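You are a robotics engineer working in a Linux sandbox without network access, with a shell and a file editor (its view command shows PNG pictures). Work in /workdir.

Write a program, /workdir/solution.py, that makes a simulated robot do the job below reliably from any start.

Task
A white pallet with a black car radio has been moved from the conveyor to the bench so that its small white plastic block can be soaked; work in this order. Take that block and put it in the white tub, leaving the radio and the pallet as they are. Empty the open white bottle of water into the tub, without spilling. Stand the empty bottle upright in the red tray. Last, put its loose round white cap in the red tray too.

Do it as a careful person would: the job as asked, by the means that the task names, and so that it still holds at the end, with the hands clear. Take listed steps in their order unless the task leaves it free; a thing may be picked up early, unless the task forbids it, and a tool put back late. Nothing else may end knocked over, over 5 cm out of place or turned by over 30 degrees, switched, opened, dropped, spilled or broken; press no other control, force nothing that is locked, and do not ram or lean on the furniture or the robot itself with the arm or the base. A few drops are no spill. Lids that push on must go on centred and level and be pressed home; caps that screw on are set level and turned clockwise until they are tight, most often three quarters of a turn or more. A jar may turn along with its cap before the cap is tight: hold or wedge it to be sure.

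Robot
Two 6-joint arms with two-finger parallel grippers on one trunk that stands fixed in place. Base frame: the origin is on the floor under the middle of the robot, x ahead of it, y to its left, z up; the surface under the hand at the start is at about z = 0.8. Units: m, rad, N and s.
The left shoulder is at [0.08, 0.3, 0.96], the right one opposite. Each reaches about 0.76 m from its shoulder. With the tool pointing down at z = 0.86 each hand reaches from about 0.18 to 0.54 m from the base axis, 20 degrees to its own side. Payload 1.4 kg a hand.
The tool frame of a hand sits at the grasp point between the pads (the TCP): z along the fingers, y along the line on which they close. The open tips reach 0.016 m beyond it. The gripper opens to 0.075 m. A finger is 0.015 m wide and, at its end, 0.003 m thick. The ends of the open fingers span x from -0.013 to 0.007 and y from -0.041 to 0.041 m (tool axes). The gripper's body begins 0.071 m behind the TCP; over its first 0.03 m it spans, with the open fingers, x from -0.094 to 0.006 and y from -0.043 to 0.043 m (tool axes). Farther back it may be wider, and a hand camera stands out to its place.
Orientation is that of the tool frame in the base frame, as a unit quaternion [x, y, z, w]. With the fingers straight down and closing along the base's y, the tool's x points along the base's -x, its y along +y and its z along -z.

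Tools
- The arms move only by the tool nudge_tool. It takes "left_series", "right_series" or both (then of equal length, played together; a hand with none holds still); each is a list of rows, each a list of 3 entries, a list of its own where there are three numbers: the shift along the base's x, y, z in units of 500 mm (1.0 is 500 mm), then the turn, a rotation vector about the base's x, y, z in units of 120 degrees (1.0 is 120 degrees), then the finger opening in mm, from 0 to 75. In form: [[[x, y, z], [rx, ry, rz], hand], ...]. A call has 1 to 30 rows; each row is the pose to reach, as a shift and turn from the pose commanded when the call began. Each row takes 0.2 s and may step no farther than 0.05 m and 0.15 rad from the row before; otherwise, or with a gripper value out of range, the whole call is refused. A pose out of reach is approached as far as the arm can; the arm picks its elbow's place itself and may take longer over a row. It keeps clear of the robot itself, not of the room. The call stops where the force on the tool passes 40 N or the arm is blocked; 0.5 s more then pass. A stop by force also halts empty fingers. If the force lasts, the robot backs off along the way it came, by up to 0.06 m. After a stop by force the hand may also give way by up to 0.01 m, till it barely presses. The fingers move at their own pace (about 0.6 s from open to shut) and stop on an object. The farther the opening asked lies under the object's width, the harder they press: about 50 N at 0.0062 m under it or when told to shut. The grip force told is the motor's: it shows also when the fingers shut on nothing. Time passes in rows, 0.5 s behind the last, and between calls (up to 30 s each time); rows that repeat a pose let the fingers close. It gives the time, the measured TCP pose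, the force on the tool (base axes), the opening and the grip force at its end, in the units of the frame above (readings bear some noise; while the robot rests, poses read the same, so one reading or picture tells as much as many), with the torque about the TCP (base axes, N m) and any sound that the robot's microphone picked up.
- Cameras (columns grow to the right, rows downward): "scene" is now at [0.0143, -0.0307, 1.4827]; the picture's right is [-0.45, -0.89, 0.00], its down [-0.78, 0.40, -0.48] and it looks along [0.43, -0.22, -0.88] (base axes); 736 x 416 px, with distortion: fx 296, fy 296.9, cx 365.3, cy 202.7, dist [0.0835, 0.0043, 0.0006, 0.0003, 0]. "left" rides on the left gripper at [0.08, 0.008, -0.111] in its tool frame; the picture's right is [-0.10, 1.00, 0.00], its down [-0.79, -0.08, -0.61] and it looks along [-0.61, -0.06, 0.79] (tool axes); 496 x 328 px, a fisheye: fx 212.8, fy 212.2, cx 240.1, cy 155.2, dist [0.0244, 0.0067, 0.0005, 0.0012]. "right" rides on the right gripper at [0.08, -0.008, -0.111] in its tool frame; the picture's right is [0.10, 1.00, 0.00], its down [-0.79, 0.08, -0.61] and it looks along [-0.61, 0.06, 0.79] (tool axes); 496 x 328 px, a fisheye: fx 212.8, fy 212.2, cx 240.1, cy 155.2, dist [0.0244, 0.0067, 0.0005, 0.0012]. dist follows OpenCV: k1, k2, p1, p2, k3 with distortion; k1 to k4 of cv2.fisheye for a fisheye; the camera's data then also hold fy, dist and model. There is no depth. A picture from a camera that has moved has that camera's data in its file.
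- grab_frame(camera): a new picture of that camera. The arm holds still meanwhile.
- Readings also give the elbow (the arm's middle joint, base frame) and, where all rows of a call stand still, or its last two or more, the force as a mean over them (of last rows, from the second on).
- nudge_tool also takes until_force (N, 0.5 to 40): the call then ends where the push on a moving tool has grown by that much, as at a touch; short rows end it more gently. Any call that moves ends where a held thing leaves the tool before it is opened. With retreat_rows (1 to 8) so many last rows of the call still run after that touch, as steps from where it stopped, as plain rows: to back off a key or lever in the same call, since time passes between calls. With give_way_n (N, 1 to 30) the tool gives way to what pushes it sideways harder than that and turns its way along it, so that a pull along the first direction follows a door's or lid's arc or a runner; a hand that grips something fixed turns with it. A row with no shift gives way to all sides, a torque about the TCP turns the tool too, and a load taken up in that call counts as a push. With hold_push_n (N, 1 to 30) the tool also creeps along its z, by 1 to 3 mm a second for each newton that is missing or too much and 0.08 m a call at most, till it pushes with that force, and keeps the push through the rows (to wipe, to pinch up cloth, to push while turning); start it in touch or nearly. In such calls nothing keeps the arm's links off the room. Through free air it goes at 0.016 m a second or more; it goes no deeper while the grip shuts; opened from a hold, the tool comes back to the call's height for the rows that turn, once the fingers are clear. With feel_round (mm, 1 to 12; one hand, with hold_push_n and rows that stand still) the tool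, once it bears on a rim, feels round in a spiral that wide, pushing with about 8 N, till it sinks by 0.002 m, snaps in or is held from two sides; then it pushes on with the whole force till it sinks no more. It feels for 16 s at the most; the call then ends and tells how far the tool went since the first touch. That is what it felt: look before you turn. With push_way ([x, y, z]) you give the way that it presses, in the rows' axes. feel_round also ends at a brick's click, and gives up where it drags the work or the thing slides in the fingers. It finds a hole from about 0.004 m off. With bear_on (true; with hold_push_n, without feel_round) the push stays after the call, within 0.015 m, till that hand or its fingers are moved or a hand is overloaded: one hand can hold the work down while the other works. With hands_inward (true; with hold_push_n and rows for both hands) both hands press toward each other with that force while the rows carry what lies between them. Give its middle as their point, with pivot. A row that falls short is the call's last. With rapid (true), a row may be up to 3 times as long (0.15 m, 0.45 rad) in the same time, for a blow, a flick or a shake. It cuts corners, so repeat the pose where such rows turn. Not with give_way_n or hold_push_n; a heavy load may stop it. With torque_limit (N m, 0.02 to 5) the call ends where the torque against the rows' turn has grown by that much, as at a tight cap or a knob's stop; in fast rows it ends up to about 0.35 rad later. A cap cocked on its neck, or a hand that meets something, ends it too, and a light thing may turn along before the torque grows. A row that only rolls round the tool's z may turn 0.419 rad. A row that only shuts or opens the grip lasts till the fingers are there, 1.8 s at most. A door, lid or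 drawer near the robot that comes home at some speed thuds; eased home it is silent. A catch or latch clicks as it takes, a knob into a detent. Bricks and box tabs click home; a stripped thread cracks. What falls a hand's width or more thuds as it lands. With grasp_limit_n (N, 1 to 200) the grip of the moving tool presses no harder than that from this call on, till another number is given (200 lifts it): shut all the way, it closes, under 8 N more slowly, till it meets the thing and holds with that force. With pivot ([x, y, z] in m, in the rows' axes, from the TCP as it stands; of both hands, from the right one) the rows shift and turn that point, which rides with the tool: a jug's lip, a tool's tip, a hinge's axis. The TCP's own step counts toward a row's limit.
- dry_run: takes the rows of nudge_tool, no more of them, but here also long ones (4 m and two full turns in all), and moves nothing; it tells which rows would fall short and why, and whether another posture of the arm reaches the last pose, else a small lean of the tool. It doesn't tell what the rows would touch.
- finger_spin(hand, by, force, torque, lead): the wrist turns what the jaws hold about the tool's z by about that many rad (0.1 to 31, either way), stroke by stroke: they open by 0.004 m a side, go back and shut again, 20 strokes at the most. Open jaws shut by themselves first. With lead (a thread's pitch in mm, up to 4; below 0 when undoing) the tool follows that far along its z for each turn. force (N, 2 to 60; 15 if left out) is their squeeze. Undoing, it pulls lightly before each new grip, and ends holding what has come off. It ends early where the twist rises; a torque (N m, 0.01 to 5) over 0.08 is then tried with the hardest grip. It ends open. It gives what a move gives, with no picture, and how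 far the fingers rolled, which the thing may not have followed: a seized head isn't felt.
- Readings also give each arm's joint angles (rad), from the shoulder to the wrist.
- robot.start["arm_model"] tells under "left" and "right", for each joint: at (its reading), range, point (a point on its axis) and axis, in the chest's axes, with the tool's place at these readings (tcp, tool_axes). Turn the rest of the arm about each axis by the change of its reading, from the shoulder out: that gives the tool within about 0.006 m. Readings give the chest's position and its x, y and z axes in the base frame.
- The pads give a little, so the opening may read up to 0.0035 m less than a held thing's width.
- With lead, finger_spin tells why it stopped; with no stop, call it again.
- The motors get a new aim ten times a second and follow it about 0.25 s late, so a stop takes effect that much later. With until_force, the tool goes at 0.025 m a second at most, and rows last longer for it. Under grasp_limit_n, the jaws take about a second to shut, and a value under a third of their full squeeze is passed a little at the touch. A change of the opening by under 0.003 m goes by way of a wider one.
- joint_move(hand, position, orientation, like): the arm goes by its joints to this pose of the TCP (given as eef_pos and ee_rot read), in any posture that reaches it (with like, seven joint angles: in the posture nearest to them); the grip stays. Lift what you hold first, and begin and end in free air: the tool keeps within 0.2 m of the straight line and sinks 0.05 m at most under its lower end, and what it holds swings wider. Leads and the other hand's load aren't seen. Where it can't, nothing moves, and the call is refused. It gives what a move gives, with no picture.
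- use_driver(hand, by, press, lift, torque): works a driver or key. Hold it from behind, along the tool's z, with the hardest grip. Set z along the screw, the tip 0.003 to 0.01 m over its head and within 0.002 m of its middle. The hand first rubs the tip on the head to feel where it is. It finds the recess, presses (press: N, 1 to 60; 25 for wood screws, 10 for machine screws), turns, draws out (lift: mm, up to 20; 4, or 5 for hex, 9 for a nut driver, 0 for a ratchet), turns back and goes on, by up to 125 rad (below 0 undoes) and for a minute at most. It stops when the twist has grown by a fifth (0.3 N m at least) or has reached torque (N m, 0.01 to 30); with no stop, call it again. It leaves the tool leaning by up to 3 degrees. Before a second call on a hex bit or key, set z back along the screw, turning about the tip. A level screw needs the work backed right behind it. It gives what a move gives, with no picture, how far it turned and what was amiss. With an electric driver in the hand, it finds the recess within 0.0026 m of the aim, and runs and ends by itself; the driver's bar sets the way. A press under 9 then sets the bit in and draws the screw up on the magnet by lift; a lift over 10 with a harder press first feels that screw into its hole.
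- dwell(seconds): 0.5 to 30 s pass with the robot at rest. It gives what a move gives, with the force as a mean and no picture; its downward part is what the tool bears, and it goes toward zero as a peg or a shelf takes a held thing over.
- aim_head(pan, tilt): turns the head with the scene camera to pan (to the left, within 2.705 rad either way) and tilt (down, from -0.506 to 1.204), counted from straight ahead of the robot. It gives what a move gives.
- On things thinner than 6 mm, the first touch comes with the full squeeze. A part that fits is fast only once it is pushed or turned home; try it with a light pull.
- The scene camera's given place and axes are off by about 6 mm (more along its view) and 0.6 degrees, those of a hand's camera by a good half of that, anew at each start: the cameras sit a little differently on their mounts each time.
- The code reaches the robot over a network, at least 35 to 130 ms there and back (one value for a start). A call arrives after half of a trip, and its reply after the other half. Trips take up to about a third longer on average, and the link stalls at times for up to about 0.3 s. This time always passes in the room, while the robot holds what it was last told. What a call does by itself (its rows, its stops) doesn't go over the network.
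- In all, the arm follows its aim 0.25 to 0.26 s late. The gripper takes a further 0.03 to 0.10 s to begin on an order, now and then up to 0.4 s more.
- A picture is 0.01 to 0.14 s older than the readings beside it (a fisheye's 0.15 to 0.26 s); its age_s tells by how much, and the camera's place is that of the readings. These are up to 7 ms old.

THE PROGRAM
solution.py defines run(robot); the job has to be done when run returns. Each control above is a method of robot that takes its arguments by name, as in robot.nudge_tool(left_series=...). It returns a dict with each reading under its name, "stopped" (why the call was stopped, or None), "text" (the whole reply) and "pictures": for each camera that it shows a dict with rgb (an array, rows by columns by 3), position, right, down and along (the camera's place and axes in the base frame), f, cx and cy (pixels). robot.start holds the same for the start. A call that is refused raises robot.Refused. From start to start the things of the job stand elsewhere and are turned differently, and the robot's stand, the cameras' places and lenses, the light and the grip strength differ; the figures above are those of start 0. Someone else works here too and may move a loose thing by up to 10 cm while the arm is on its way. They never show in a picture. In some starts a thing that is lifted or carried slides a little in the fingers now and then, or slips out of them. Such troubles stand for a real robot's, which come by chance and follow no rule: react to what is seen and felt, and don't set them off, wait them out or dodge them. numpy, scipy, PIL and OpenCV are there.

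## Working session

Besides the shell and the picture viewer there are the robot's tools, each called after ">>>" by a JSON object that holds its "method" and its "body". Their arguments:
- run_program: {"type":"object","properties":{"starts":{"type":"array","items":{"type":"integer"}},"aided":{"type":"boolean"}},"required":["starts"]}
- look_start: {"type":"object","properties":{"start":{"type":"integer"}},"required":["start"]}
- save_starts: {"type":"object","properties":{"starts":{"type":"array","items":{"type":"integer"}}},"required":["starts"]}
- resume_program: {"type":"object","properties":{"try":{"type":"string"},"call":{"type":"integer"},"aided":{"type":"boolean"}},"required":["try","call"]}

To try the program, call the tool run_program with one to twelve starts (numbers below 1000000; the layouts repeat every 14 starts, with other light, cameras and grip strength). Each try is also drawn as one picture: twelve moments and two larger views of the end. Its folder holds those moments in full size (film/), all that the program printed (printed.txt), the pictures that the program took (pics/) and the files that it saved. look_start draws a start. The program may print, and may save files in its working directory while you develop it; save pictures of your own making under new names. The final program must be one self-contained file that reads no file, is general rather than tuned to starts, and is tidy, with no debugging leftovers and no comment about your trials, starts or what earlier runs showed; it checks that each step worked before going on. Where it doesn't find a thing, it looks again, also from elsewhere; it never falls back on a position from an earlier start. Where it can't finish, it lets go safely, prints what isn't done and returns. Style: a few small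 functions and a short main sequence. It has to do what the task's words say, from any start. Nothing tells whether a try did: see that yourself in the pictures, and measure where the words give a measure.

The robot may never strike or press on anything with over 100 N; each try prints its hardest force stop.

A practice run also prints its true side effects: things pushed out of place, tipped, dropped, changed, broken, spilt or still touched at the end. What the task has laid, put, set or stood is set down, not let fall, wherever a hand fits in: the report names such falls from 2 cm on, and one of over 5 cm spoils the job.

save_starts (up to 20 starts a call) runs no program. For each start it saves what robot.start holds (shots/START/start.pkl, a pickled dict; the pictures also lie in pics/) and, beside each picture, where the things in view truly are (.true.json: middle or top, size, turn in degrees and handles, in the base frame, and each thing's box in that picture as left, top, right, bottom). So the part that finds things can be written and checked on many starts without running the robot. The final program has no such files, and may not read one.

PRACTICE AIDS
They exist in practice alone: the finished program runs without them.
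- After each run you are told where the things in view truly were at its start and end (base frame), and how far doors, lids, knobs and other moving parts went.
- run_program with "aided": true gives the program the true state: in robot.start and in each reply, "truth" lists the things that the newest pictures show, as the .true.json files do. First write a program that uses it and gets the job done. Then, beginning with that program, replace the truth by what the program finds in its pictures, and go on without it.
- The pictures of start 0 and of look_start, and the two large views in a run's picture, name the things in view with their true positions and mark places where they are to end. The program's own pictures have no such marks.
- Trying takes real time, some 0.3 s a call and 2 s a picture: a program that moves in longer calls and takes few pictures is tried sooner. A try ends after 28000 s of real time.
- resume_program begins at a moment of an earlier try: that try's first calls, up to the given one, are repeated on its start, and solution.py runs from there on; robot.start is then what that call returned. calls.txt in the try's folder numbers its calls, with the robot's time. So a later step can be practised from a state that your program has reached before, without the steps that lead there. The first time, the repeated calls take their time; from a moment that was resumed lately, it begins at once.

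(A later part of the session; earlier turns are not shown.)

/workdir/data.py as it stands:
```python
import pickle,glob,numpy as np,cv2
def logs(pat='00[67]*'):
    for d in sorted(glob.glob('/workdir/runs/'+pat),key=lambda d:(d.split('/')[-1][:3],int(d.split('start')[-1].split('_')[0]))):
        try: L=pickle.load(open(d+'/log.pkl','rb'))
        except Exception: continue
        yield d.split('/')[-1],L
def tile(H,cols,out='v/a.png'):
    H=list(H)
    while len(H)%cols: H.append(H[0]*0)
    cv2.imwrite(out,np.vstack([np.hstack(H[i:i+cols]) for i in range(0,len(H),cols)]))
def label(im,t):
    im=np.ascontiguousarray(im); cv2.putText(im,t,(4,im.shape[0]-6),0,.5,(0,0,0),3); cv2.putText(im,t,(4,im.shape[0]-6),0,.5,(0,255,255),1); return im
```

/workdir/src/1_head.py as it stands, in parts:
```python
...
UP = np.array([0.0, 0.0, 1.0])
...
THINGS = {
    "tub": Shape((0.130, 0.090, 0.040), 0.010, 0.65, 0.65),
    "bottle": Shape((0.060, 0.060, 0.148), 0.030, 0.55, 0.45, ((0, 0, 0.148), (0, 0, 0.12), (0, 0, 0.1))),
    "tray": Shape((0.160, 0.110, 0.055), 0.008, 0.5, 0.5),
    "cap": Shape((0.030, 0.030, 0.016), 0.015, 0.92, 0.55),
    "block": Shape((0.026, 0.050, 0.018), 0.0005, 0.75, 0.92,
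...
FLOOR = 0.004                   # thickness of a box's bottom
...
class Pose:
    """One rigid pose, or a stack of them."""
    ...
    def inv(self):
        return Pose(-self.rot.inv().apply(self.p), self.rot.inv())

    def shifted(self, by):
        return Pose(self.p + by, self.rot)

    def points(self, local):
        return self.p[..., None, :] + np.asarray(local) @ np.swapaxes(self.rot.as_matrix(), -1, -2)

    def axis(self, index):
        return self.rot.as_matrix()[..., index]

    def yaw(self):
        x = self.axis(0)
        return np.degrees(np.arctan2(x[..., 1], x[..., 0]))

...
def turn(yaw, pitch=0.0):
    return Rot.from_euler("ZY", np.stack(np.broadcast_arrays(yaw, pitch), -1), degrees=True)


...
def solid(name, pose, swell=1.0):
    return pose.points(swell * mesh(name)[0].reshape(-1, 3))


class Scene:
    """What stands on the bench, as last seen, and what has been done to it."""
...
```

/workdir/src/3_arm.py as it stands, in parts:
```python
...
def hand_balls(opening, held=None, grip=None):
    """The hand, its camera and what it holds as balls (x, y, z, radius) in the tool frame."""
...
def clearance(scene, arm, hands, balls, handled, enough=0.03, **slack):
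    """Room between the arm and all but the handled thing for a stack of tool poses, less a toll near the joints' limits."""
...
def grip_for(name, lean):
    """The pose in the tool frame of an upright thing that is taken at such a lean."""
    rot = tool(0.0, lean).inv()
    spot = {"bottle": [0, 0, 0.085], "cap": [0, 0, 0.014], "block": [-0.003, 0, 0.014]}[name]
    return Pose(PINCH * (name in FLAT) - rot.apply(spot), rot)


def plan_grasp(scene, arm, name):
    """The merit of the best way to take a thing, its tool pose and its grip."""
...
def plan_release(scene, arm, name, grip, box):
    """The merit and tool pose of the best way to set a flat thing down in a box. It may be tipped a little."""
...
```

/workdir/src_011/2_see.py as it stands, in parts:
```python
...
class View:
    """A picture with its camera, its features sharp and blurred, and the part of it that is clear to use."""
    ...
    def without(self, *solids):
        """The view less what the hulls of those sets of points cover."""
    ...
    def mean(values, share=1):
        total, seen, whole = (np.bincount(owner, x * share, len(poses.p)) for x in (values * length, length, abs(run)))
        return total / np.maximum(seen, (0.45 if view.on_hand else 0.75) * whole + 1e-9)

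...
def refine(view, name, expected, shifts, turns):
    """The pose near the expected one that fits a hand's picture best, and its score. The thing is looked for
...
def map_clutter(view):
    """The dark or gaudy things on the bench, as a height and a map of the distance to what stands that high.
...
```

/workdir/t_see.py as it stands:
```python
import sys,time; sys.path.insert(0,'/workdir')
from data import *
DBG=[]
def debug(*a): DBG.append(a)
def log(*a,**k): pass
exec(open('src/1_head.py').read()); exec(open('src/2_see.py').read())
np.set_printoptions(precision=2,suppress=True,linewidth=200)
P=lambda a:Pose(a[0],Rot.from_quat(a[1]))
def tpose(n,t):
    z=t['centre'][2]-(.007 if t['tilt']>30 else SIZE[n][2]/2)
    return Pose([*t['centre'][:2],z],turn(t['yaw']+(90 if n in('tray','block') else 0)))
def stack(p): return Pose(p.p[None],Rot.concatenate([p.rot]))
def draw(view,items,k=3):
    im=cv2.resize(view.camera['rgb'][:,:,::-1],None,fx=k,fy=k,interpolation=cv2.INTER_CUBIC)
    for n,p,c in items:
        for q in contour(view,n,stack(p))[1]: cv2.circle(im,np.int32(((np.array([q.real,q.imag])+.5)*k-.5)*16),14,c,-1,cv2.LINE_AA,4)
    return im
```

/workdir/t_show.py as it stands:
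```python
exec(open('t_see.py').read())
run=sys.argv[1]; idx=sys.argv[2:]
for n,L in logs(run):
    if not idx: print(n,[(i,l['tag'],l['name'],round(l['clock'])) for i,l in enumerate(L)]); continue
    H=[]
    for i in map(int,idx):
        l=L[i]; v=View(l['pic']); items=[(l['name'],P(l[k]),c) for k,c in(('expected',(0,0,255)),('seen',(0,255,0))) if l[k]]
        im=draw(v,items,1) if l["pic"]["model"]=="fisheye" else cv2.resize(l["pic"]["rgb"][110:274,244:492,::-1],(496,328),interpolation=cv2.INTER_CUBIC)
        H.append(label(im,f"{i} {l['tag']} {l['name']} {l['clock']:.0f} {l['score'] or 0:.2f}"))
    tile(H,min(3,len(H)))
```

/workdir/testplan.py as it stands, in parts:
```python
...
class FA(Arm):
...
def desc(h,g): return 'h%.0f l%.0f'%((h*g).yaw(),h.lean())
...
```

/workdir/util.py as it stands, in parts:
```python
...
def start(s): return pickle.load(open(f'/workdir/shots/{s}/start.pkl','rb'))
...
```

```bash
cd /workdir; cat > t_cap.py <<'E'
exec(open('testplan.py').read().split('def work')[0])
def work(a):
    n,L=a; l=[l for l in L if l['tag']=='survey'][0]; S=Scene(); out=[]
    class R: start=start(int(n.split('start')[1]))
    S.things={k:tpose(k,l['truth'][k]) for k in THINGS}; S.clutter=map_clutter(View(l['pic']).without(*(solid(k,p,1.15) for k,p in S.things.items())))
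    A,B=FA(R,S,'left'),FA(R,S,'right'); del S.things['block']
    m,h,g=plan_grasp(S,B,'bottle'); headings=np.arange(-110,111,5.)
    out.append('tray %s yaw %.0f'%(S.things['tray'].p[:2],(S.things['tray'].yaw()+90)%180-90))
    for foot in S.things['tray'].points([[-.035,0,FLOOR],[.035,0,FLOOR]]):
        hands=Pose(np.tile(foot,(len(headings),1)),turn(headings))*g.inv()
        merit=np.min([clearance(S,B,hands.shifted(by),hand_balls(.075),'bottle') for by in (0,.07*UP,-.06*hands.axis(2))],axis=0)
        S.things['bottle']=Pose(foot,turn(0.)); o='\n   foot %s m%.0f'%(foot[:2],merit.max()*1000)
        for arm in (A,B):
            o+=' | '+arm.side[0]+' g%.0f'%(plan_grasp(S,arm,'cap')[0]*1000)
            for lean in (15,36,50):
                gg=grip_for('cap',lean); m2,h2=plan_release(S,arm,'cap',gg,'tray'); o+=' %s:%.0f'%(desc(h2,gg),m2*1000)
        out.append(o)
    return n[4:]+' '+' '.join(out)
if __name__=='__main__':
    from multiprocessing import Pool
    for r in Pool(2).map(work,list(logs('00[67]*'))): print(r)
E
OMP_NUM_THREADS=1 python3 t_cap.py
```

```text
start0 tray [ 0.405 -0.222] yaw -32 
   foot [ 0.435 -0.241] m21 | l g26 h-119 l19:-1 h-32 l46:9 h-32 l46:9 | r g26 h93 l15:2 h-36 l45:8 h-34 l46:9 
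   foot [ 0.375 -0.203] m23 | l g26 h-90 l30:-24 h-67 l52:-3 h-66 l58:-1 | r g26 h-16 l9:6 h49 l36:4 h55 l50:2
start1 tray [ 0.368 -0.231] yaw -3 
   foot [ 0.333 -0.229] m24 | l g26 h-27 l32:-5 h-49 l43:-0 h-49 l50:1 | r g26 h13 l10:6 h41 l21:2 h83 l50:1 
   foot [ 0.403 -0.233] m21 | l g26 h-107 l32:0 h-9 l46:7 h-12 l48:6 | r g26 h72 l10:1 h87 l36:1 h-10 l44:6
start2 tray [ 0.434 -0.194] yaw 81 
   foot [ 0.439 -0.159] m26 | l g26 h-38 l30:-24 h-50 l45:-1 h-67 l55:1 | r g11 h-47 l15:2 h81 l46:9 h80 l46:9 
   foot [ 0.429 -0.229] m25 | l g26 h-11 l22:-1 h-92 l43:6 h-91 l44:6 | r g11 h65 l9:6 h7 l38:3 h-12 l50:2
start3 tray [ 0.507 -0.288] yaw 90 
   foot [ 0.507 -0.253] m25 | l g26 h-19 l32:-251 h-35 l52:-13 h-40 l65:-11 | r g26 h-76 l12:6 h83 l46:4 h82 l45:6 
   foot [ 0.507 -0.323] m26 | l g26 h-19 l32:-251 h-73 l51:-3 h-45 l62:-1 | r g26 h75 l12:5 h-84 l47:5 h-83 l46:6
start4 tray [ 0.443 -0.259] yaw 9 
   foot [ 0.478 -0.254] m23 | l g26 h-25 l32:-41 h-78 l43:-1 h-84 l51:1 | r g26 h-63 l19:2 h9 l45:7 h10 l46:8 
   foot [ 0.408 -0.264] m25 | l g26 h-26 l32:-75 h-50 l49:-2 h-47 l53:-1 | r g26 h-9 l8:5 h55 l22:2 h81 l43:1
start5 tray [ 0.512 -0.321] yaw -45 
   foot [ 0.537 -0.346] m23 | l g26 h-86 l32:-378 h-34 l52:-34 h-54 l62:-3 | r g24 h59 l17:3 h-45 l46:9 h-43 l46:10 
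   foot [ 0.487 -0.296] m25 | l g26 h-86 l32:-378 h-33 l52:-78 h-74 l65:-14 | r g24 h-32 l12:4 h-0 l22:2 h33 l44:2
start6 tray [ 0.412 -0.176] yaw 31 
   foot [ 0.442 -0.158] m22 | l g26 h-67 l30:1 h-60 l38:2 h-62 l50:2 | r g6 h-46 l12:2 h32 l46:7 h35 l46:7 
   foot [ 0.382 -0.194] m26 | l g26 h-18 l32:-1 h-42 l40:3 h-45 l43:2 | r g6 h16 l12:5 h75 l21:2 h-45 l43:1
start7 tray [ 0.475 -0.348] yaw -65 
   foot [ 0.46  -0.316] m25 | l g26 h-26 l32:-386 h-78 l52:-86 h-37 l65:-14 | r g26 h-49 l9:5 h15 l37:3 h25 l50:2 
   foot [ 0.49 -0.38] m24 | l g26 h-26 l32:-386 h-77 l52:-42 h-53 l62:-2 | r g26 h89 l6:4 h-64 l45:9 h-67 l46:9
start8 tray [ 0.509 -0.214] yaw 15 
   foot [ 0.543 -0.205] m22 | l g26 h-19 l32:-57 h-60 l50:-1 h-75 l51:0 | r g26 h-74 l15:1 h16 l46:9 h13 l46:9 
   foot [ 0.475 -0.223] m27 | l g26 h-19 l32:-92 h-20 l52:-3 h-19 l59:-1 | r g26 h31 l12:2 h16 l37:2 h64 l50:1
start9 tray [ 0.459 -0.317] yaw 53 
   foot [ 0.48  -0.289] m23 | l g26 h-87 l32:-299 h-72 l52:-22 h-46 l63:-3 | r g26 h-51 l18:3 h53 l46:9 h51 l46:9 
   foot [ 0.438 -0.345] m23 | l g26 h-87 l32:-299 h-51 l51:-5 h-49 l60:-1 | r g26 h37 l10:6 h-29 l35:4 h-28 l41:3
start10 tray [ 0.456 -0.181] yaw 15 
   foot [ 0.49  -0.172] m22 | l g26 h-72 l31:-2 h5 l51:3 h-78 l50:2 | r g1 h92 l19:2 h15 l44:7 h10 l46:8 
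   foot [ 0.422 -0.19 ] m26 | l g26 h-14 l32:-6 h-35 l42:-1 h-41 l50:1 | r g1 h31 l10:4 h61 l22:2 h44 l51:1
start11 tray [ 0.489 -0.266] yaw -73 
   foot [ 0.499 -0.299] m26 | l g26 h-21 l32:-145 h-58 l51:-1 h-50 l58:-0 | r g26 h92 l12:4 h-72 l46:8 h-68 l47:8 
   foot [ 0.479 -0.233] m26 | l g26 h-21 l32:-145 h-36 l51:-12 h-32 l65:-10 | r g26 h3 l22:2 h17 l36:2 h16 l50:2
start12 tray [ 0.413 -0.249] yaw 76 
   foot [ 0.405 -0.283] m24 | l g26 h-18 l32:-2 h-19 l40:0 h-19 l51:1 | r g26 h60 l11:5 h32 l21:2 h-16 l50:1 
   foot [ 0.421 -0.215] m25 | l g26 h-47 l31:-25 h-69 l52:-3 h-70 l58:-0 | r g26 h-86 l7:5 h74 l45:8 h73 l46:9
```

```bash
cd /workdir; cat t_bot.py | head -20; cat > t_gl.py <<'E'
exec(open('t_see.py').read())
np.set_printoptions(precision=0,suppress=True)
def mk(l):
    v=View(l['pic']); v.clear=np.float32(l['clear']); return v
def work(a):
    n,L=a; out=[]; H=[]
    for i,l in enumerate(L):
        if l['held']=='bottle' and l['name']=='tray':
            v=mk(l); hand,grip,tray=P(l['hand']),P(l['grip']),P(l['expected'])
            tt=tpose('tray',l['truth']['tray']); rel=np.array(l['truth']['bottle']['centre'])-tt.p
            mid=lambda h,g:(h*g).points([[0,0,.074]])[0]-tray.p
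            o=f"{n} {l['tag']:6} belief err {(mid(hand,grip)-rel)*1000}"
            if l['tag']=='sight':
                seen=P(l['seen']); sc=l['score']; g2=grip; hs=0
            else:
                hs,sb=refine(v,'bottle',(hand*grip),[.012,.003,.016],[2,12,1]); g2=hand.inv()*sb if hs>.72 else grip
                v2=v.without(solid('bottle',hand*grip,1.15)); sc,seen=refine(v2,'tray',tray,[.025,.025,.012],[3,3,4])
            h2=tray*seen.inv()*hand
            o+=f" fit {sc:.2f} err {(mid(h2,grip)-rel)*1000} held {hs:.2f} err {(mid(h2,g2)-rel)*1000}"
            out.append(o)
            if l['tag'] in('back','hover') or (l['tag']=='stage' and L[i-1]['tag']=='hover'): H.append(cv2.resize(label(draw(v,[('tray',tray,(0,0,255)),('tray',seen,(0,255,0))],1),n[4:]+l['tag']),None,fx=.75,fy=.75,interpolation=cv2.INTER_AREA))
    return '\n'.join(out),H
if __name__=='__main__':
    from multiprocessing import Pool
    A=[]
    for r,H in Pool(2).map(work,list(logs(sys.argv[1]))): print(r); A+=H[:2]
    tile(A,4)
E
OMP_NUM_THREADS=1 python3 t_gl.py '012*'
```

```text
exec(open('t_see.py').read())
src=open('src/2_see.py').read()
def parts(view,name,poses,blur=1):
    owner, middle, run, outer = contour(view, name, poses)
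    out = 1j * run / (abs(run) + 1e-9)
    on, inside, outside = (sample(view.layers[blur], middle + away * blur * out) for away in (0, -2.2, 2.2))
    length = abs(run) * sample(view.clear, middle)[0]
    def mean(values, share=1):
        total, seen, whole = (np.bincount(owner, x * share, len(poses.p)) for x in (values * length, length, abs(run)))
        return total / np.maximum(seen, (0.45 if view.on_hand else 0.75) * whole + 1e-9)
    score = mean(np.minimum(((on[0] + 1j * on[1]) * out.conj()**2).real / 1.8, 1))
    tint = mean(np.tanh((inside[3] - outside[3]) / 0.035), outer)
    dark, gaudy = -1.3 - inside[2], 2 * np.hypot(inside[3], inside[4]) - 0.5
    return score,tint,mean(np.clip(4*dark,0,1),outer),mean(np.clip(4*gaudy,0,1),outer)
def mkview(l):
    v=View(l['pic'])
    if l.get('clear') is not None: v.clear=np.float32(l['clear'])
    else: v=v.without(*(P(l['hand']).points((FINGER + [0, l['width'] / 2, 0]) * [1, side, 1]) for side in (-1, 1)))
    return v
if __name__=='__main__':
012_start22 sight  belief err [-42.   4. -37.] fit 1.23 err [-19.  -5. -25.] held 0.00 err [-19.  -5. -25.]
012_start22 sight  belief err [-20.  -5. -25.] fit 1.28 err [-23.  -5. -25.] held 0.00 err [-23.  -5. -25.]
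012_start22 back   belief err [  2. -14. -28.] fit -0.00 err [  2. -14. -28.] held 0.44 err [  2. -14. -28.]
012_start22 hover  belief err [  2. -14. -28.] fit -0.00 err [  1. -14. -28.] held 0.49 err [  1. -14. -28.]
012_start22 stage  belief err [  3. -13. -28.] fit -0.00 err [  3. -13. -28.] held 0.38 err [  3. -13. -28.]
012_start22 stage  belief err [  2. -13. -28.] fit 0.28 err [ -9.   2. -35.] held 0.42 err [ -9.   2. -35.]
012_start22 stage  belief err [  1. -12. -28.] fit 0.53 err [-11.   1. -35.] held 0.56 err [-11.   1. -35.]
012_start23 sight  belief err [  1.  19. -14.] fit 1.23 err [-17.   3. -14.] held 0.00 err [-17.   3. -14.]
012_start23 sight  belief err [-17.   3. -11.] fit 1.18 err [-18.   6.  -3.] held 0.00 err [-18.   6.  -3.]
012_start23 sight  belief err [-20.   4.  -2.] fit 1.21 err [-19.   6.  -2.] held 0.00 err [-19.   6.  -2.]
012_start23 back   belief err [-10.   1.  -9.] fit 0.33 err [ 3.  8. -9.] held 0.51 err [ 3.  8. -9.]
012_start23 hover  belief err [-11.  -1.  -8.] fit 0.32 err [ 1. 15. -5.] held 0.49 err [ 1. 15. -5.]
012_start23 stage  belief err [-10.  -1.  -8.] fit 0.40 err [ 3. 10. -8.] held 0.44 err [ 3. 10. -8.]
012_start23 stage  belief err [-11.   1.  -7.] fit 0.58 err [ -0.   4. -11.] held 0.53 err [ -0.   4. -11.]
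012_start23 stage  belief err [-12.   0.  -6.] fit 0.92 err [-4.  1. -8.] held 0.48 err [-4.  1. -8.]
012_start24 sight  belief err [-21.  18.  10.] fit 1.18 err [ 1. -5. 11.] held 0.00 err [ 1. -5. 11.]
012_start24 sight  belief err [ 0. -6. 10.] fit 1.12 err [-1. -5.  7.] held 0.00 err [-1. -5.  7.]
012_start24 back   belief err [ 3. -5.  5.] fit 0.58 err [ 2. -7.  1.] held 0.76 err [ 2. -7.  0.]
012_start24 hover  belief err [ 2. -3.  5.] fit 0.53 err [-2. -5.  2.] held 0.70 err [-2. -5.  2.]
012_start24 stage  belief err [ 3. -4.  4.] fit 0.57 err [ 0. -4. -0.] held 0.68 err [ 0. -4. -0.]
012_start24 stage  belief err [ 2. -3.  5.] fit 0.95 err [-8. -5.  1.] held 0.17 err [-8. -5.  1.]
012_start24 stage  belief err [ 3. -3.  4.] fit 1.03 err [-6. -1. -3.] held -0.35 err [-6. -1. -3.]
012_start26 sight  belief err [-14.  11.  -3.] fit 1.26 err [-7. -3.  7.] held 0.00 err [-7. -3.  7.]
012_start26 sight  belief err [-8. -3.  6.] fit 1.28 err [-8. -4.  7.] held 0.00 err [-8. -4.  7.]
012_start26 back   belief err [ -3. -12.  13.] fit 0.58 err [ 5. 21.  2.] held 0.62 err [ 5. 21.  2.]
012_start26 hover  belief err [ -3. -13.  11.] fit 0.49 err [ 3.  6. -6.] held 0.56 err [ 3.  6. -6.]
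012_start26 stage  belief err [ -4. -12.  11.] fit 0.66 err [ 2.  4. -3.] held 0.51 err [ 2.  4. -3.]
012_start26 stage  belief err [ -3. -11.  11.] fit 0.91 err [ 3.  4. -6.] held -0.14 err [ 3.  4. -6.]
012_start26 stage  belief err [  0. -12.  10.] fit 0.89 err [-1.  2. -4.] held -0.15 err [-1.  2. -4.]
012_start27 sight  belief err [-10. -10.  -5.] fit 1.26 err [-10.  -6.   8.] held 0.00 err [-10.  -6.   8.]
012_start27 sight  belief err [-9. -2.  5.] fit 1.31 err [-9. -3.  4.] held 0.00 err [-9. -3.  4.]
012_start27 back   belief err [-7.  2.  7.] fit 0.65 err [-5. -7.  1.] held 0.65 err [-5. -7.  1.]
012_start27 hover  belief err [-7.  1.  8.] fit 0.53 err [-9. -5.  3.] held 0.63 err [-9. -5.  3.]
012_start27 stage  belief err [-7.  1.  7.] fit 0.63 err [-12. -13.   2.] held 0.63 err [-12. -13.   2.]
012_start27 stage  belief err [-7.  2.  7.] fit 0.82 err [-2. -1. -3.] held 0.57 err [-2. -1. -3.]
012_start27 stage  belief err [-7.  3.  7.] fit 0.79 err [-4. -1. -2.] held 0.47 err [-4. -1. -2.]
012_start30 sight  belief err [ -8.  -8. -13.] fit 1.22 err [-17.  -2.  -5.] held 0.00 err [-17.  -2.  -5.]
012_start30 sight  belief err [-18.  -4.  -2.] fit 1.26 err [-19.  -3.  -3.] held 0.00 err [-19.  -3.  -3.]
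012_start30 back   belief err [-12.  -3.  -2.] fit 0.52 err [-11.  -3.  -7.] held 0.64 err [-11.  -3.  -7.]
012_start30 hover  belief err [-13.   1.  -2.] fit 0.40 err [-16. -17.  -3.] held 0.63 err [-16. -17.  -3.]
012_start30 stage  belief err [-13.   0.  -2.] fit 0.50 err [ -7.  -5. -12.] held 0.66 err [ -7.  -5. -12.]
012_start30 stage  belief err [-13.   1.  -2.] fit 0.89 err [ -5.  -4. -16.] held 0.49 err [ -5.  -4. -16.]
012_start30 stage  belief err [-14.  -0.  -2.] fit 1.12 err [ -5.  -4. -15.] held 0.14 err [ -5.  -4. -15.]
012_start34 sight  belief err [-1. -1.  0.] fit 1.24 err [ 1. -3.  7.] held 0.00 err [ 1. -3.  7.]
012_start34 back   belief err [-3. -3.  5.] fit 0.63 err [ 1. -2.  6.] held 0.71 err [ 1. -2.  6.]
012_start34 hover  belief err [-0. -0.  6.] fit 0.57 err [ 1. -1.  4.] held 0.66 err [ 1. -1.  4.]
012_start34 stage  belief err [-1. -0.  5.] fit 0.89 err [ 2. -4.  1.] held 0.70 err [ 2. -4.  1.]
012_start34 stage  belief err [-0. -1.  6.] fit 1.09 err [ 1. -2.  2.] held 0.04 err [ 1. -2.  2.]
012_start34 stage  belief err [-1. -0.  5.] fit 1.19 err [-1. -2.  1.] held -0.26 err [-1. -2.  1.]
```

View /workdir/v/a.png

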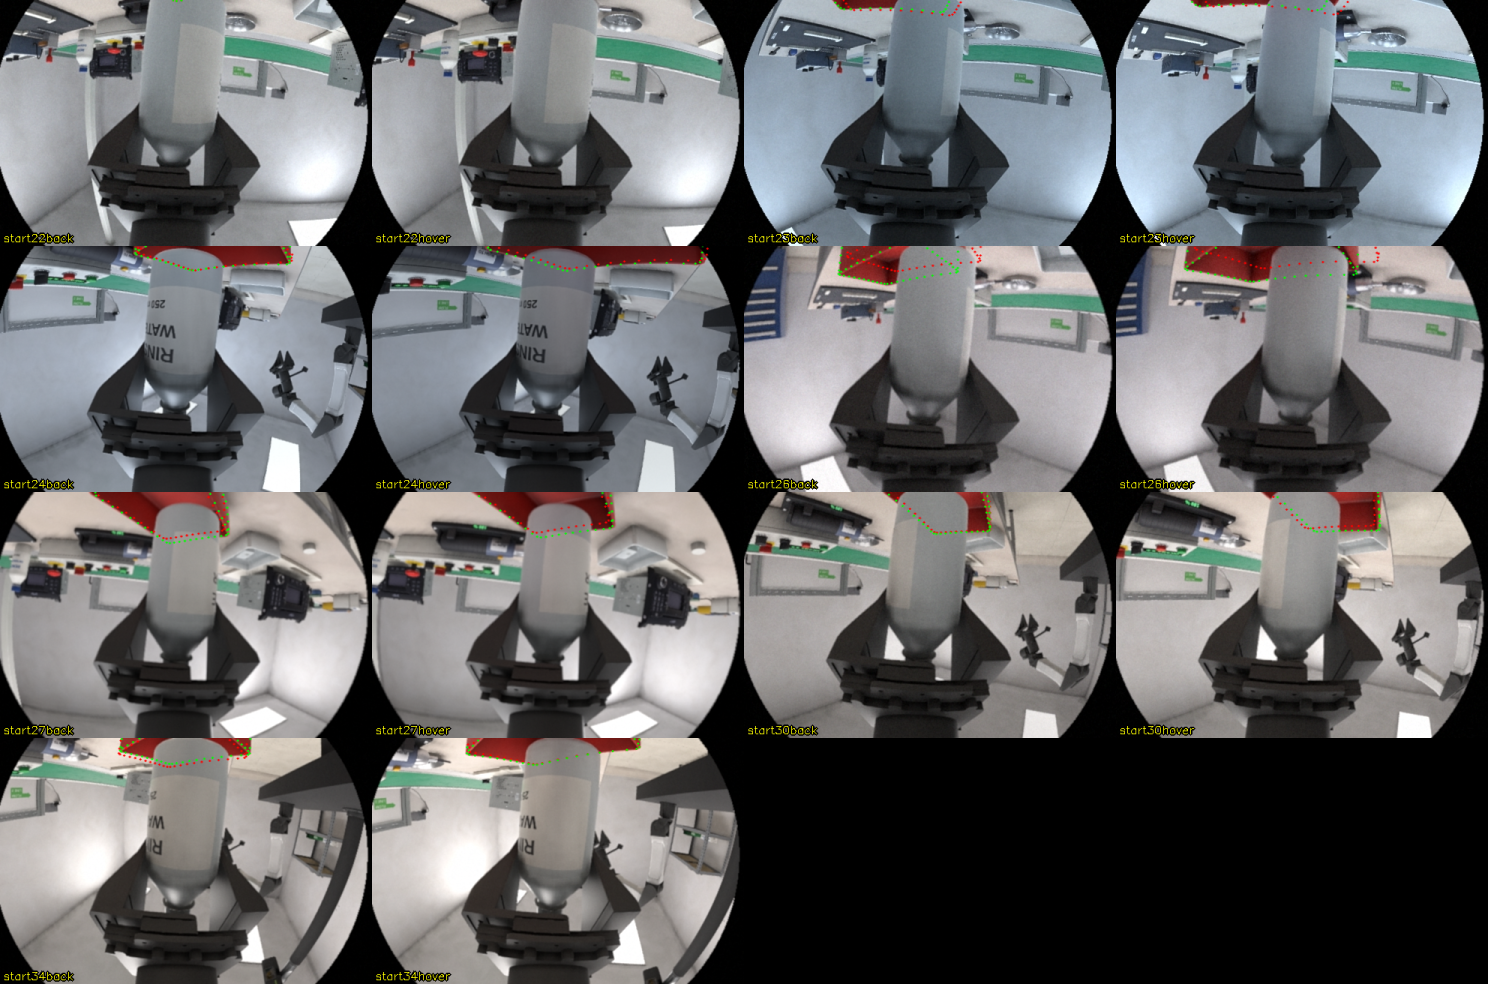

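```bash
cd /workdir; cat > t_hb.py <<'E'
exec(open('t_see.py').read())
np.set_printoptions(precision=0,suppress=True)
for n,L in logs(sys.argv[1]):
    g0=None; print(n)
    for i,l in enumerate(L):
        if l['held']=='bottle' and l['tag'] in('sight','hover','stage'):
            hand,grip=P(l['hand']),P(l['grip']); g0=g0 or grip
            t=l['truth']['bottle']; box=l['name']; tt=tpose(box,l['truth'][box]); ex=P(l['expected'])
            h2=ex*P(l['seen']).inv()*hand if l['seen'] else hand
            c=np.array(t['centre'])-tt.p+ex.p
            print('  ',i,l['tag'],box,'%.0f'%l['clock'],'lean %.0f'%h2.lean(),'tilt bel %.0f true %.0f'%(180-(h2*grip).lean(),t['tilt']),'grip lean %.0f'%grip.inv().lean(),'mid in tool: bel',grip.points([[0,0,.074]])[0]*1000,'true',h2.inv().points([c])[0]*1000,'w%.1f'%(l['width']*1000))
E
python3 t_hb.py '012*'; python3 t_show.py 012_start22 14 15 16 17 18 22 23 25 28
```

```text
012_start22
   15 sight tub 123 lean 27 tilt bel 36 true 40 grip lean 63 mid in tool: bel [30. -1.  6.] true [16. -4.  6.] w56.3
   16 sight tub 127 lean 27 tilt bel 36 true 39 grip lean 63 mid in tool: bel [34. -1.  8.] true [13.  4. 10.] w56.3
   17 sight tub 131 lean 28 tilt bel 35 true 37 grip lean 63 mid in tool: bel [40. -2. 11.] true [14.  5.  9.] w56.3
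   18 sight tub 140 lean 40 tilt bel 55 true 56 grip lean 63 mid in tool: bel [40. -2. 11.] true [13.  0.  8.] w56.3
   22 sight tray 190 lean 31 tilt bel 31 true 33 grip lean 62 mid in tool: bel [52. -2. 19.] true [23.  6.  6.] w55.9
   23 sight tray 193 lean 30 tilt bel 34 true 34 grip lean 63 mid in tool: bel [51. -2. 19.] true [20.  7.  8.] w55.9
   25 hover tray 205 lean 63 tilt bel 1 true 2 grip lean 63 mid in tool: bel [51. -2. 19.] true [29. 10.  1.] w55.9
   26 stage tray 206 lean 64 tilt bel 1 true 1 grip lean 63 mid in tool: bel [51. -2. 19.] true [29. 10.  1.] w55.9
   27 stage tray 208 lean 63 tilt bel 0 true 1 grip lean 63 mid in tool: bel [51. -2. 19.] true [29. 10.  2.] w55.9
   28 stage tray 209 lean 63 tilt bel 0 true 1 grip lean 63 mid in tool: bel [51. -2. 19.] true [28. 10.  2.] w55.9
012_start23
   13 sight tub 98 lean 32 tilt bel 33 true 35 grip lean 65 mid in tool: bel [22.  0.  8.] true [ 7. -5. 12.] w57.9
   14 sight tub 102 lean 29 tilt bel 38 true 38 grip lean 67 mid in tool: bel [29.  0. 11.] true [ 6. -4.  7.] w57.9
   15 sight tub 112 lean 18 tilt bel 56 true 54 grip lean 67 mid in tool: bel [29.  0. 11.] true [10. -8.  4.] w57.9
   19 sight tray 158 lean 30 tilt bel 34 true 33 grip lean 63 mid in tool: bel [28.  1. 12.] true [6. 4. 9.] w57.0
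   20 sight tray 162 lean 29 tilt bel 31 true 33 grip lean 60 mid in tool: bel [26.  1.  9.] true [ 7.  1. 16.] w57.0
   21 sight tray 165 lean 29 tilt bel 32 true 33 grip lean 61 mid in tool: bel [26.  1.  9.] true [ 8.  2. 17.] w57.0
   23 hover tray 177 lean 60 tilt bel 1 true 2 grip lean 61 mid in tool: bel [26.  1.  9.] true [15.  8. 13.] w57.0
   24 stage tray 178 lean 61 tilt bel 1 true 4 grip lean 61 mid in tool: bel [26.  1.  9.] true [16.  7. 12.] w57.0
   25 stage tray 180 lean 60 tilt bel 0 true 4 grip lean 61 mid in tool: bel [26.  1.  9.] true [15.  6. 14.] w56.7
   26 stage tray 181 lean 60 tilt bel 0 true 4 grip lean 61 mid in tool: bel [26.  1.  9.] true [16.  7. 15.] w56.7
012_start24
   12 sight tub 92 lean 31 tilt bel 38 true 38 grip lean 68 mid in tool: bel [ 9. -0.  4.] true [ 6.  6. 11.] w58.8
   13 sight tub 96 lean 30 tilt bel 39 true 39 grip lean 68 mid in tool: bel [ 9. -0.  5.] true [ 6.  5. 12.] w58.8
   14 sight tub 104 lean 26 tilt bel 54 true 56 grip lean 68 mid in tool: bel [10. -0.  5.] true [-1. -7. 22.] w58.8
   18 sight tray 152 lean 29 tilt bel 43 true 38 grip lean 71 mid in tool: bel [ 8. -0.  5.] true [13.  6. 14.] w58.2
   19 sight tray 157 lean 29 tilt bel 39 true 38 grip lean 68 mid in tool: bel [ 9. -0.  5.] true [11.  4. 12.] w58.2
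   21 hover tray 170 lean 68 tilt bel 1 true 1 grip lean 68 mid in tool: bel [ 9. -0.  5.] true [13.  3.  8.] w58.2
   22 stage tray 171 lean 68 tilt bel 1 true 1 grip lean 68 mid in tool: bel [ 9. -0.  5.] true [13.  4.  8.] w58.2
   23 stage tray 172 lean 68 tilt bel 0 true 1 grip lean 68 mid in tool: bel [ 9. -0.  5.] true [13.  3.  8.] w58.2
   24 stage tray 174 lean 69 tilt bel 1 true 2 grip lean 68 mid in tool: bel [ 9. -0.  5.] true [13.  4.  8.] w58.2
012_start26
   13 sight tub 94 lean 29 tilt bel 39 true 38 grip lean 67 mid in tool: bel [12. -1.  1.] true [10. -0.  2.] w58.8
   14 sight tub 105 lean 21 tilt bel 56 true 57 grip lean 68 mid in tool: bel [13.  1.  3.] true [4. 4. 6.] w58.8
   18 sight tray 152 lean 31 tilt bel 38 true 32 grip lean 68 mid in tool: bel [13.  1.  3.] true [10.  3. 12.] w57.9
   19 sight tray 156 lean 31 tilt bel 38 true 32 grip lean 68 mid in tool: bel [13.  1.  3.] true [ 9.  4. 13.] w57.9
   21 hover tray 167 lean 69 tilt bel 1 true 5 grip lean 68 mid in tool: bel [13.  1.  3.] true [25. 12. -1.] w57.9
   22 stage tray 169 lean 69 tilt bel 2 true 6 grip lean 68 mid in tool: bel [13.  1.  3.] true [25. 11.  0.] w57.9
   23 stage tray 170 lean 68 tilt bel 0 true 5 grip lean 68 mid in tool: bel [13.  1.  3.] true [25. 11.  0.] w57.9
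   24 stage tray 171 lean 69 tilt bel 1 true 5 grip lean 68 mid in tool: bel [13.  1.  3.] true [25.  9. -2.] w57.9
012_start27
   13 sight tub 99 lean 24 tilt bel 29 true 30 grip lean 54 mid in tool: bel [12. -0.  5.] true [ 8. -7.  7.] w58.8
   14 sight tub 103 lean 25 tilt bel 29 true 29 grip lean 54 mid in tool: bel [12. -0.  5.] true [ 8. -8.  8.] w58.8
   15 sight tub 112 lean 28 tilt bel 54 true 54 grip lean 56 mid in tool: bel [15. -4.  7.] true [ 12. -11.  18.] w58.8
   19 sight tray 161 lean 29 tilt bel 27 true 25 grip lean 56 mid in tool: bel [15. -4.  7.] true [11.  4. 18.] w58.2
   20 sight tray 165 lean 30 tilt bel 21 true 23 grip lean 51 mid in tool: bel [15. -0. 10.] true [10.  4. 18.] w58.2
   22 hover tray 176 lean 51 tilt bel 1 true 3 grip lean 51 mid in tool: bel [15. -0. 10.] true [17. -3. 20.] w58.2
   23 stage tray 177 lean 52 tilt bel 1 true 1 grip lean 51 mid in tool: bel [15. -0. 10.] true [16. -3. 20.] w58.2
   24 stage tray 179 lean 52 tilt bel 0 true 2 grip lean 51 mid in tool: bel [15. -0. 10.] true [17. -4. 19.] w58.2
   25 stage tray 180 lean 53 tilt bel 2 true 1 grip lean 51 mid in tool: bel [15. -0. 10.] true [17. -5. 19.] w58.2
012_start30
   13 sight tub 98 lean 29 tilt bel 32 true 32 grip lean 60 mid in tool: bel [22. -1.  9.] true [4. 5. 9.] w57.9
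   14 sight tub 102 lean 25 tilt bel 32 true 35 grip lean 57 mid in tool: bel [29. -0.  9.] true [ 3.  4. 10.] w57.9
   15 sight tub 118 lean 13 tilt bel 56 true 62 grip lean 58 mid in tool: bel [12. -1.  2.] true [69. 23. -3.] w57.9
   19 sight tray 171 lean 24 tilt bel 37 true 35 grip lean 62 mid in tool: bel [28.  1. 12.] true [10.  3. 15.] w57.3
   20 sight tray 175 lean 29 tilt bel 27 true 30 grip lean 56 mid in tool: bel [28.  0. 10.] true [10.  3. 16.] w57.3
   22 hover tray 187 lean 56 tilt bel 1 true 3 grip lean 56 mid in tool: bel [28.  0. 10.] true [ 22. -11.  15.] w57.3
   23 stage tray 189 lean 56 tilt bel 0 true 3 grip lean 56 mid in tool: bel [28.  0. 10.] true [ 22. -10.  16.] w57.3
   24 stage tray 190 lean 56 tilt bel 1 true 3 grip lean 56 mid in tool: bel [28.  0. 10.] true [ 22. -10.  15.] w57.3
   25 stage tray 192 lean 56 tilt bel 0 true 3 grip lean 56 mid in tool: bel [28.  0. 10.] true [ 21. -10.  16.] w57.3
012_start34
   14 sight tub 99 lean 30 tilt bel 39 true 38 grip lean 69 mid in tool: bel [11. -1.  2.] true [ 6. -3.  7.] w57.6
   15 sight tub 103 lean 28 tilt bel 40 true 39 grip lean 68 mid in tool: bel [11. -1.  2.] true [ 5. -4.  7.] w57.6
   16 sight tub 112 lean 25 tilt bel 55 true 53 grip lean 68 mid in tool: bel [11. -1.  2.] true [10.  1.  5.] w57.4
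   20 sight tray 160 lean 30 tilt bel 38 true 35 grip lean 68 mid in tool: bel [11. -0.  2.] true [14.  3.  9.] w57.0
   22 hover tray 173 lean 69 tilt bel 1 true 5 grip lean 68 mid in tool: bel [11. -0.  2.] true [16. -0.  4.] w57.0
   23 stage tray 174 lean 68 tilt bel 1 true 5 grip lean 68 mid in tool: bel [11. -0.  2.] true [16. -1.  5.] w57.0
   24 stage tray 176 lean 68 tilt bel 0 true 4 grip lean 68 mid in tool: bel [11. -0.  2.] true [16. -0.  5.] w57.0
   25 stage tray 177 lean 68 tilt bel 1 true 4 grip lean 68 mid in tool: bel [11. -0.  2.] true [15. -1.  5.] w57.1
```

View /workdir/v/a.png

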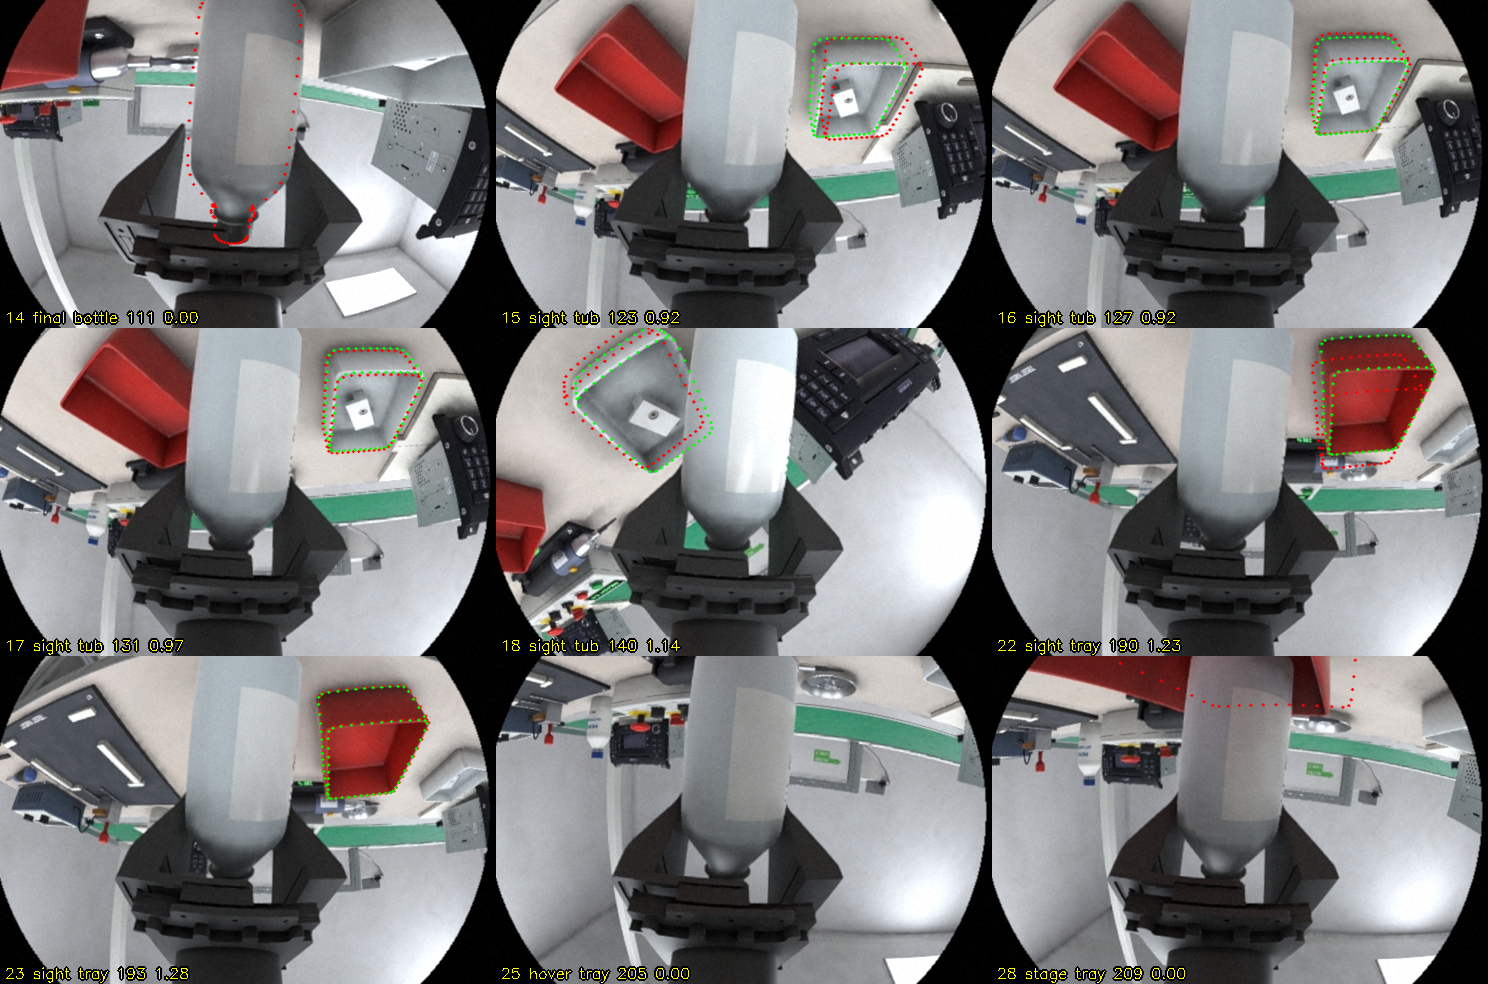

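```bash
cd /workdir; cat > t_hb2.py <<'E'
exec(open('t_see.py').read())
np.set_printoptions(precision=0,suppress=True)
BODY=np.array([(x,y,z) for x in(-.094,.006) for y in(-.043,.043) for z in(-.071,-.1)])
def work(a):
    n,L=a; out=[]; H=[]; g0=None
    for i,l in enumerate(L):
        if l['held']=='bottle' and l['tag'] in('sight',) and l.get('score',1)>.8:
            hand,grip=P(l['hand']),P(l['grip'])
            t=l['truth']['bottle']; box=l['name']; tt=tpose(box,l['truth'][box]); ex=P(l['expected'])
            h2=ex*P(l['seen']).inv()*hand
            c=h2.inv().points([np.array(t['centre'])-tt.p+ex.p])[0]
            gn=grip_for('bottle',grip.inv().lean())
            along=lambda g:1000*g.inv().points([[0,0,0]])[0][2]
            true=1000*(gn.inv().points([[0,0,0]])[0][2]-gn.inv().points([c])[0][2]+.074)
            o=f"{n} {i:2} {box:4} true {true:4.0f} old {along(grip):4.0f}"
            v0=View(l['pic']); 
            for k,v in enumerate((v0,v0.without(hand.points(BODY)))):
                hs,sb=refine(v,'bottle',(hand*gn).shifted(-.005*UP),[.012,.003,.03],[2,12,1]); g2=hand.inv()*sb
                o+=f" | {hs:.2f} {along(g2):4.0f} z{1000*g2.points([[0,0,.085]])[0][2]:3.0f} l{g2.inv().lean()-grip.inv().lean():3.0f}"
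            out.append((o,true,along(grip),along(g2),hs))
            if len(H)<1 or (box=='tray' and len(H)<2):
                im=draw(v,[('bottle',hand*grip,(0,0,255)),('bottle',sb,(0,255,0))],1); im[v.clear==0]//=2; H.append(label(im[:,120:370],f'{n[4:]} {i}'))
    return out,H
if __name__=='__main__':
    from multiprocessing import Pool
    A=[]; R=[]
    for r,H in Pool(2).map(work,list(logs(sys.argv[1]))):
        A+=H; R+=[x[1:] for x in r]
        for x in r: print(x[0])
    R=np.array(R); print('old',(R[:,1]-R[:,0]).mean(),(R[:,1]-R[:,0]).std(),'new',(R[:,2]-R[:,0]).mean(),(R[:,2]-R[:,0]).std())
    tile(A[:18],6)
E
OMP_NUM_THREADS=1 python3 t_hb2.py '01[12]*'
```

```text
multiprocessing.pool.RemoteTraceback: 
"""
Traceback (most recent call last):
  File "/workdir/t_hb2.py", line 12, in work
    gn=grip_for('bottle',grip.inv().lean())
       ^^^^^^^^
NameError: name 'grip_for' is not defined
"""

The above exception was the direct cause of the following exception:

Traceback (most recent call last):
  File "/workdir/t_hb2.py", line 27, in <module>
    for r,H in Pool(2).map(work,list(logs(sys.argv[1]))):
               ~~~~~~~~~~~^^^^^^^^^^^^^^^^^^^^^^^^^^^^^^
NameError: name 'grip_for' is not defined
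```

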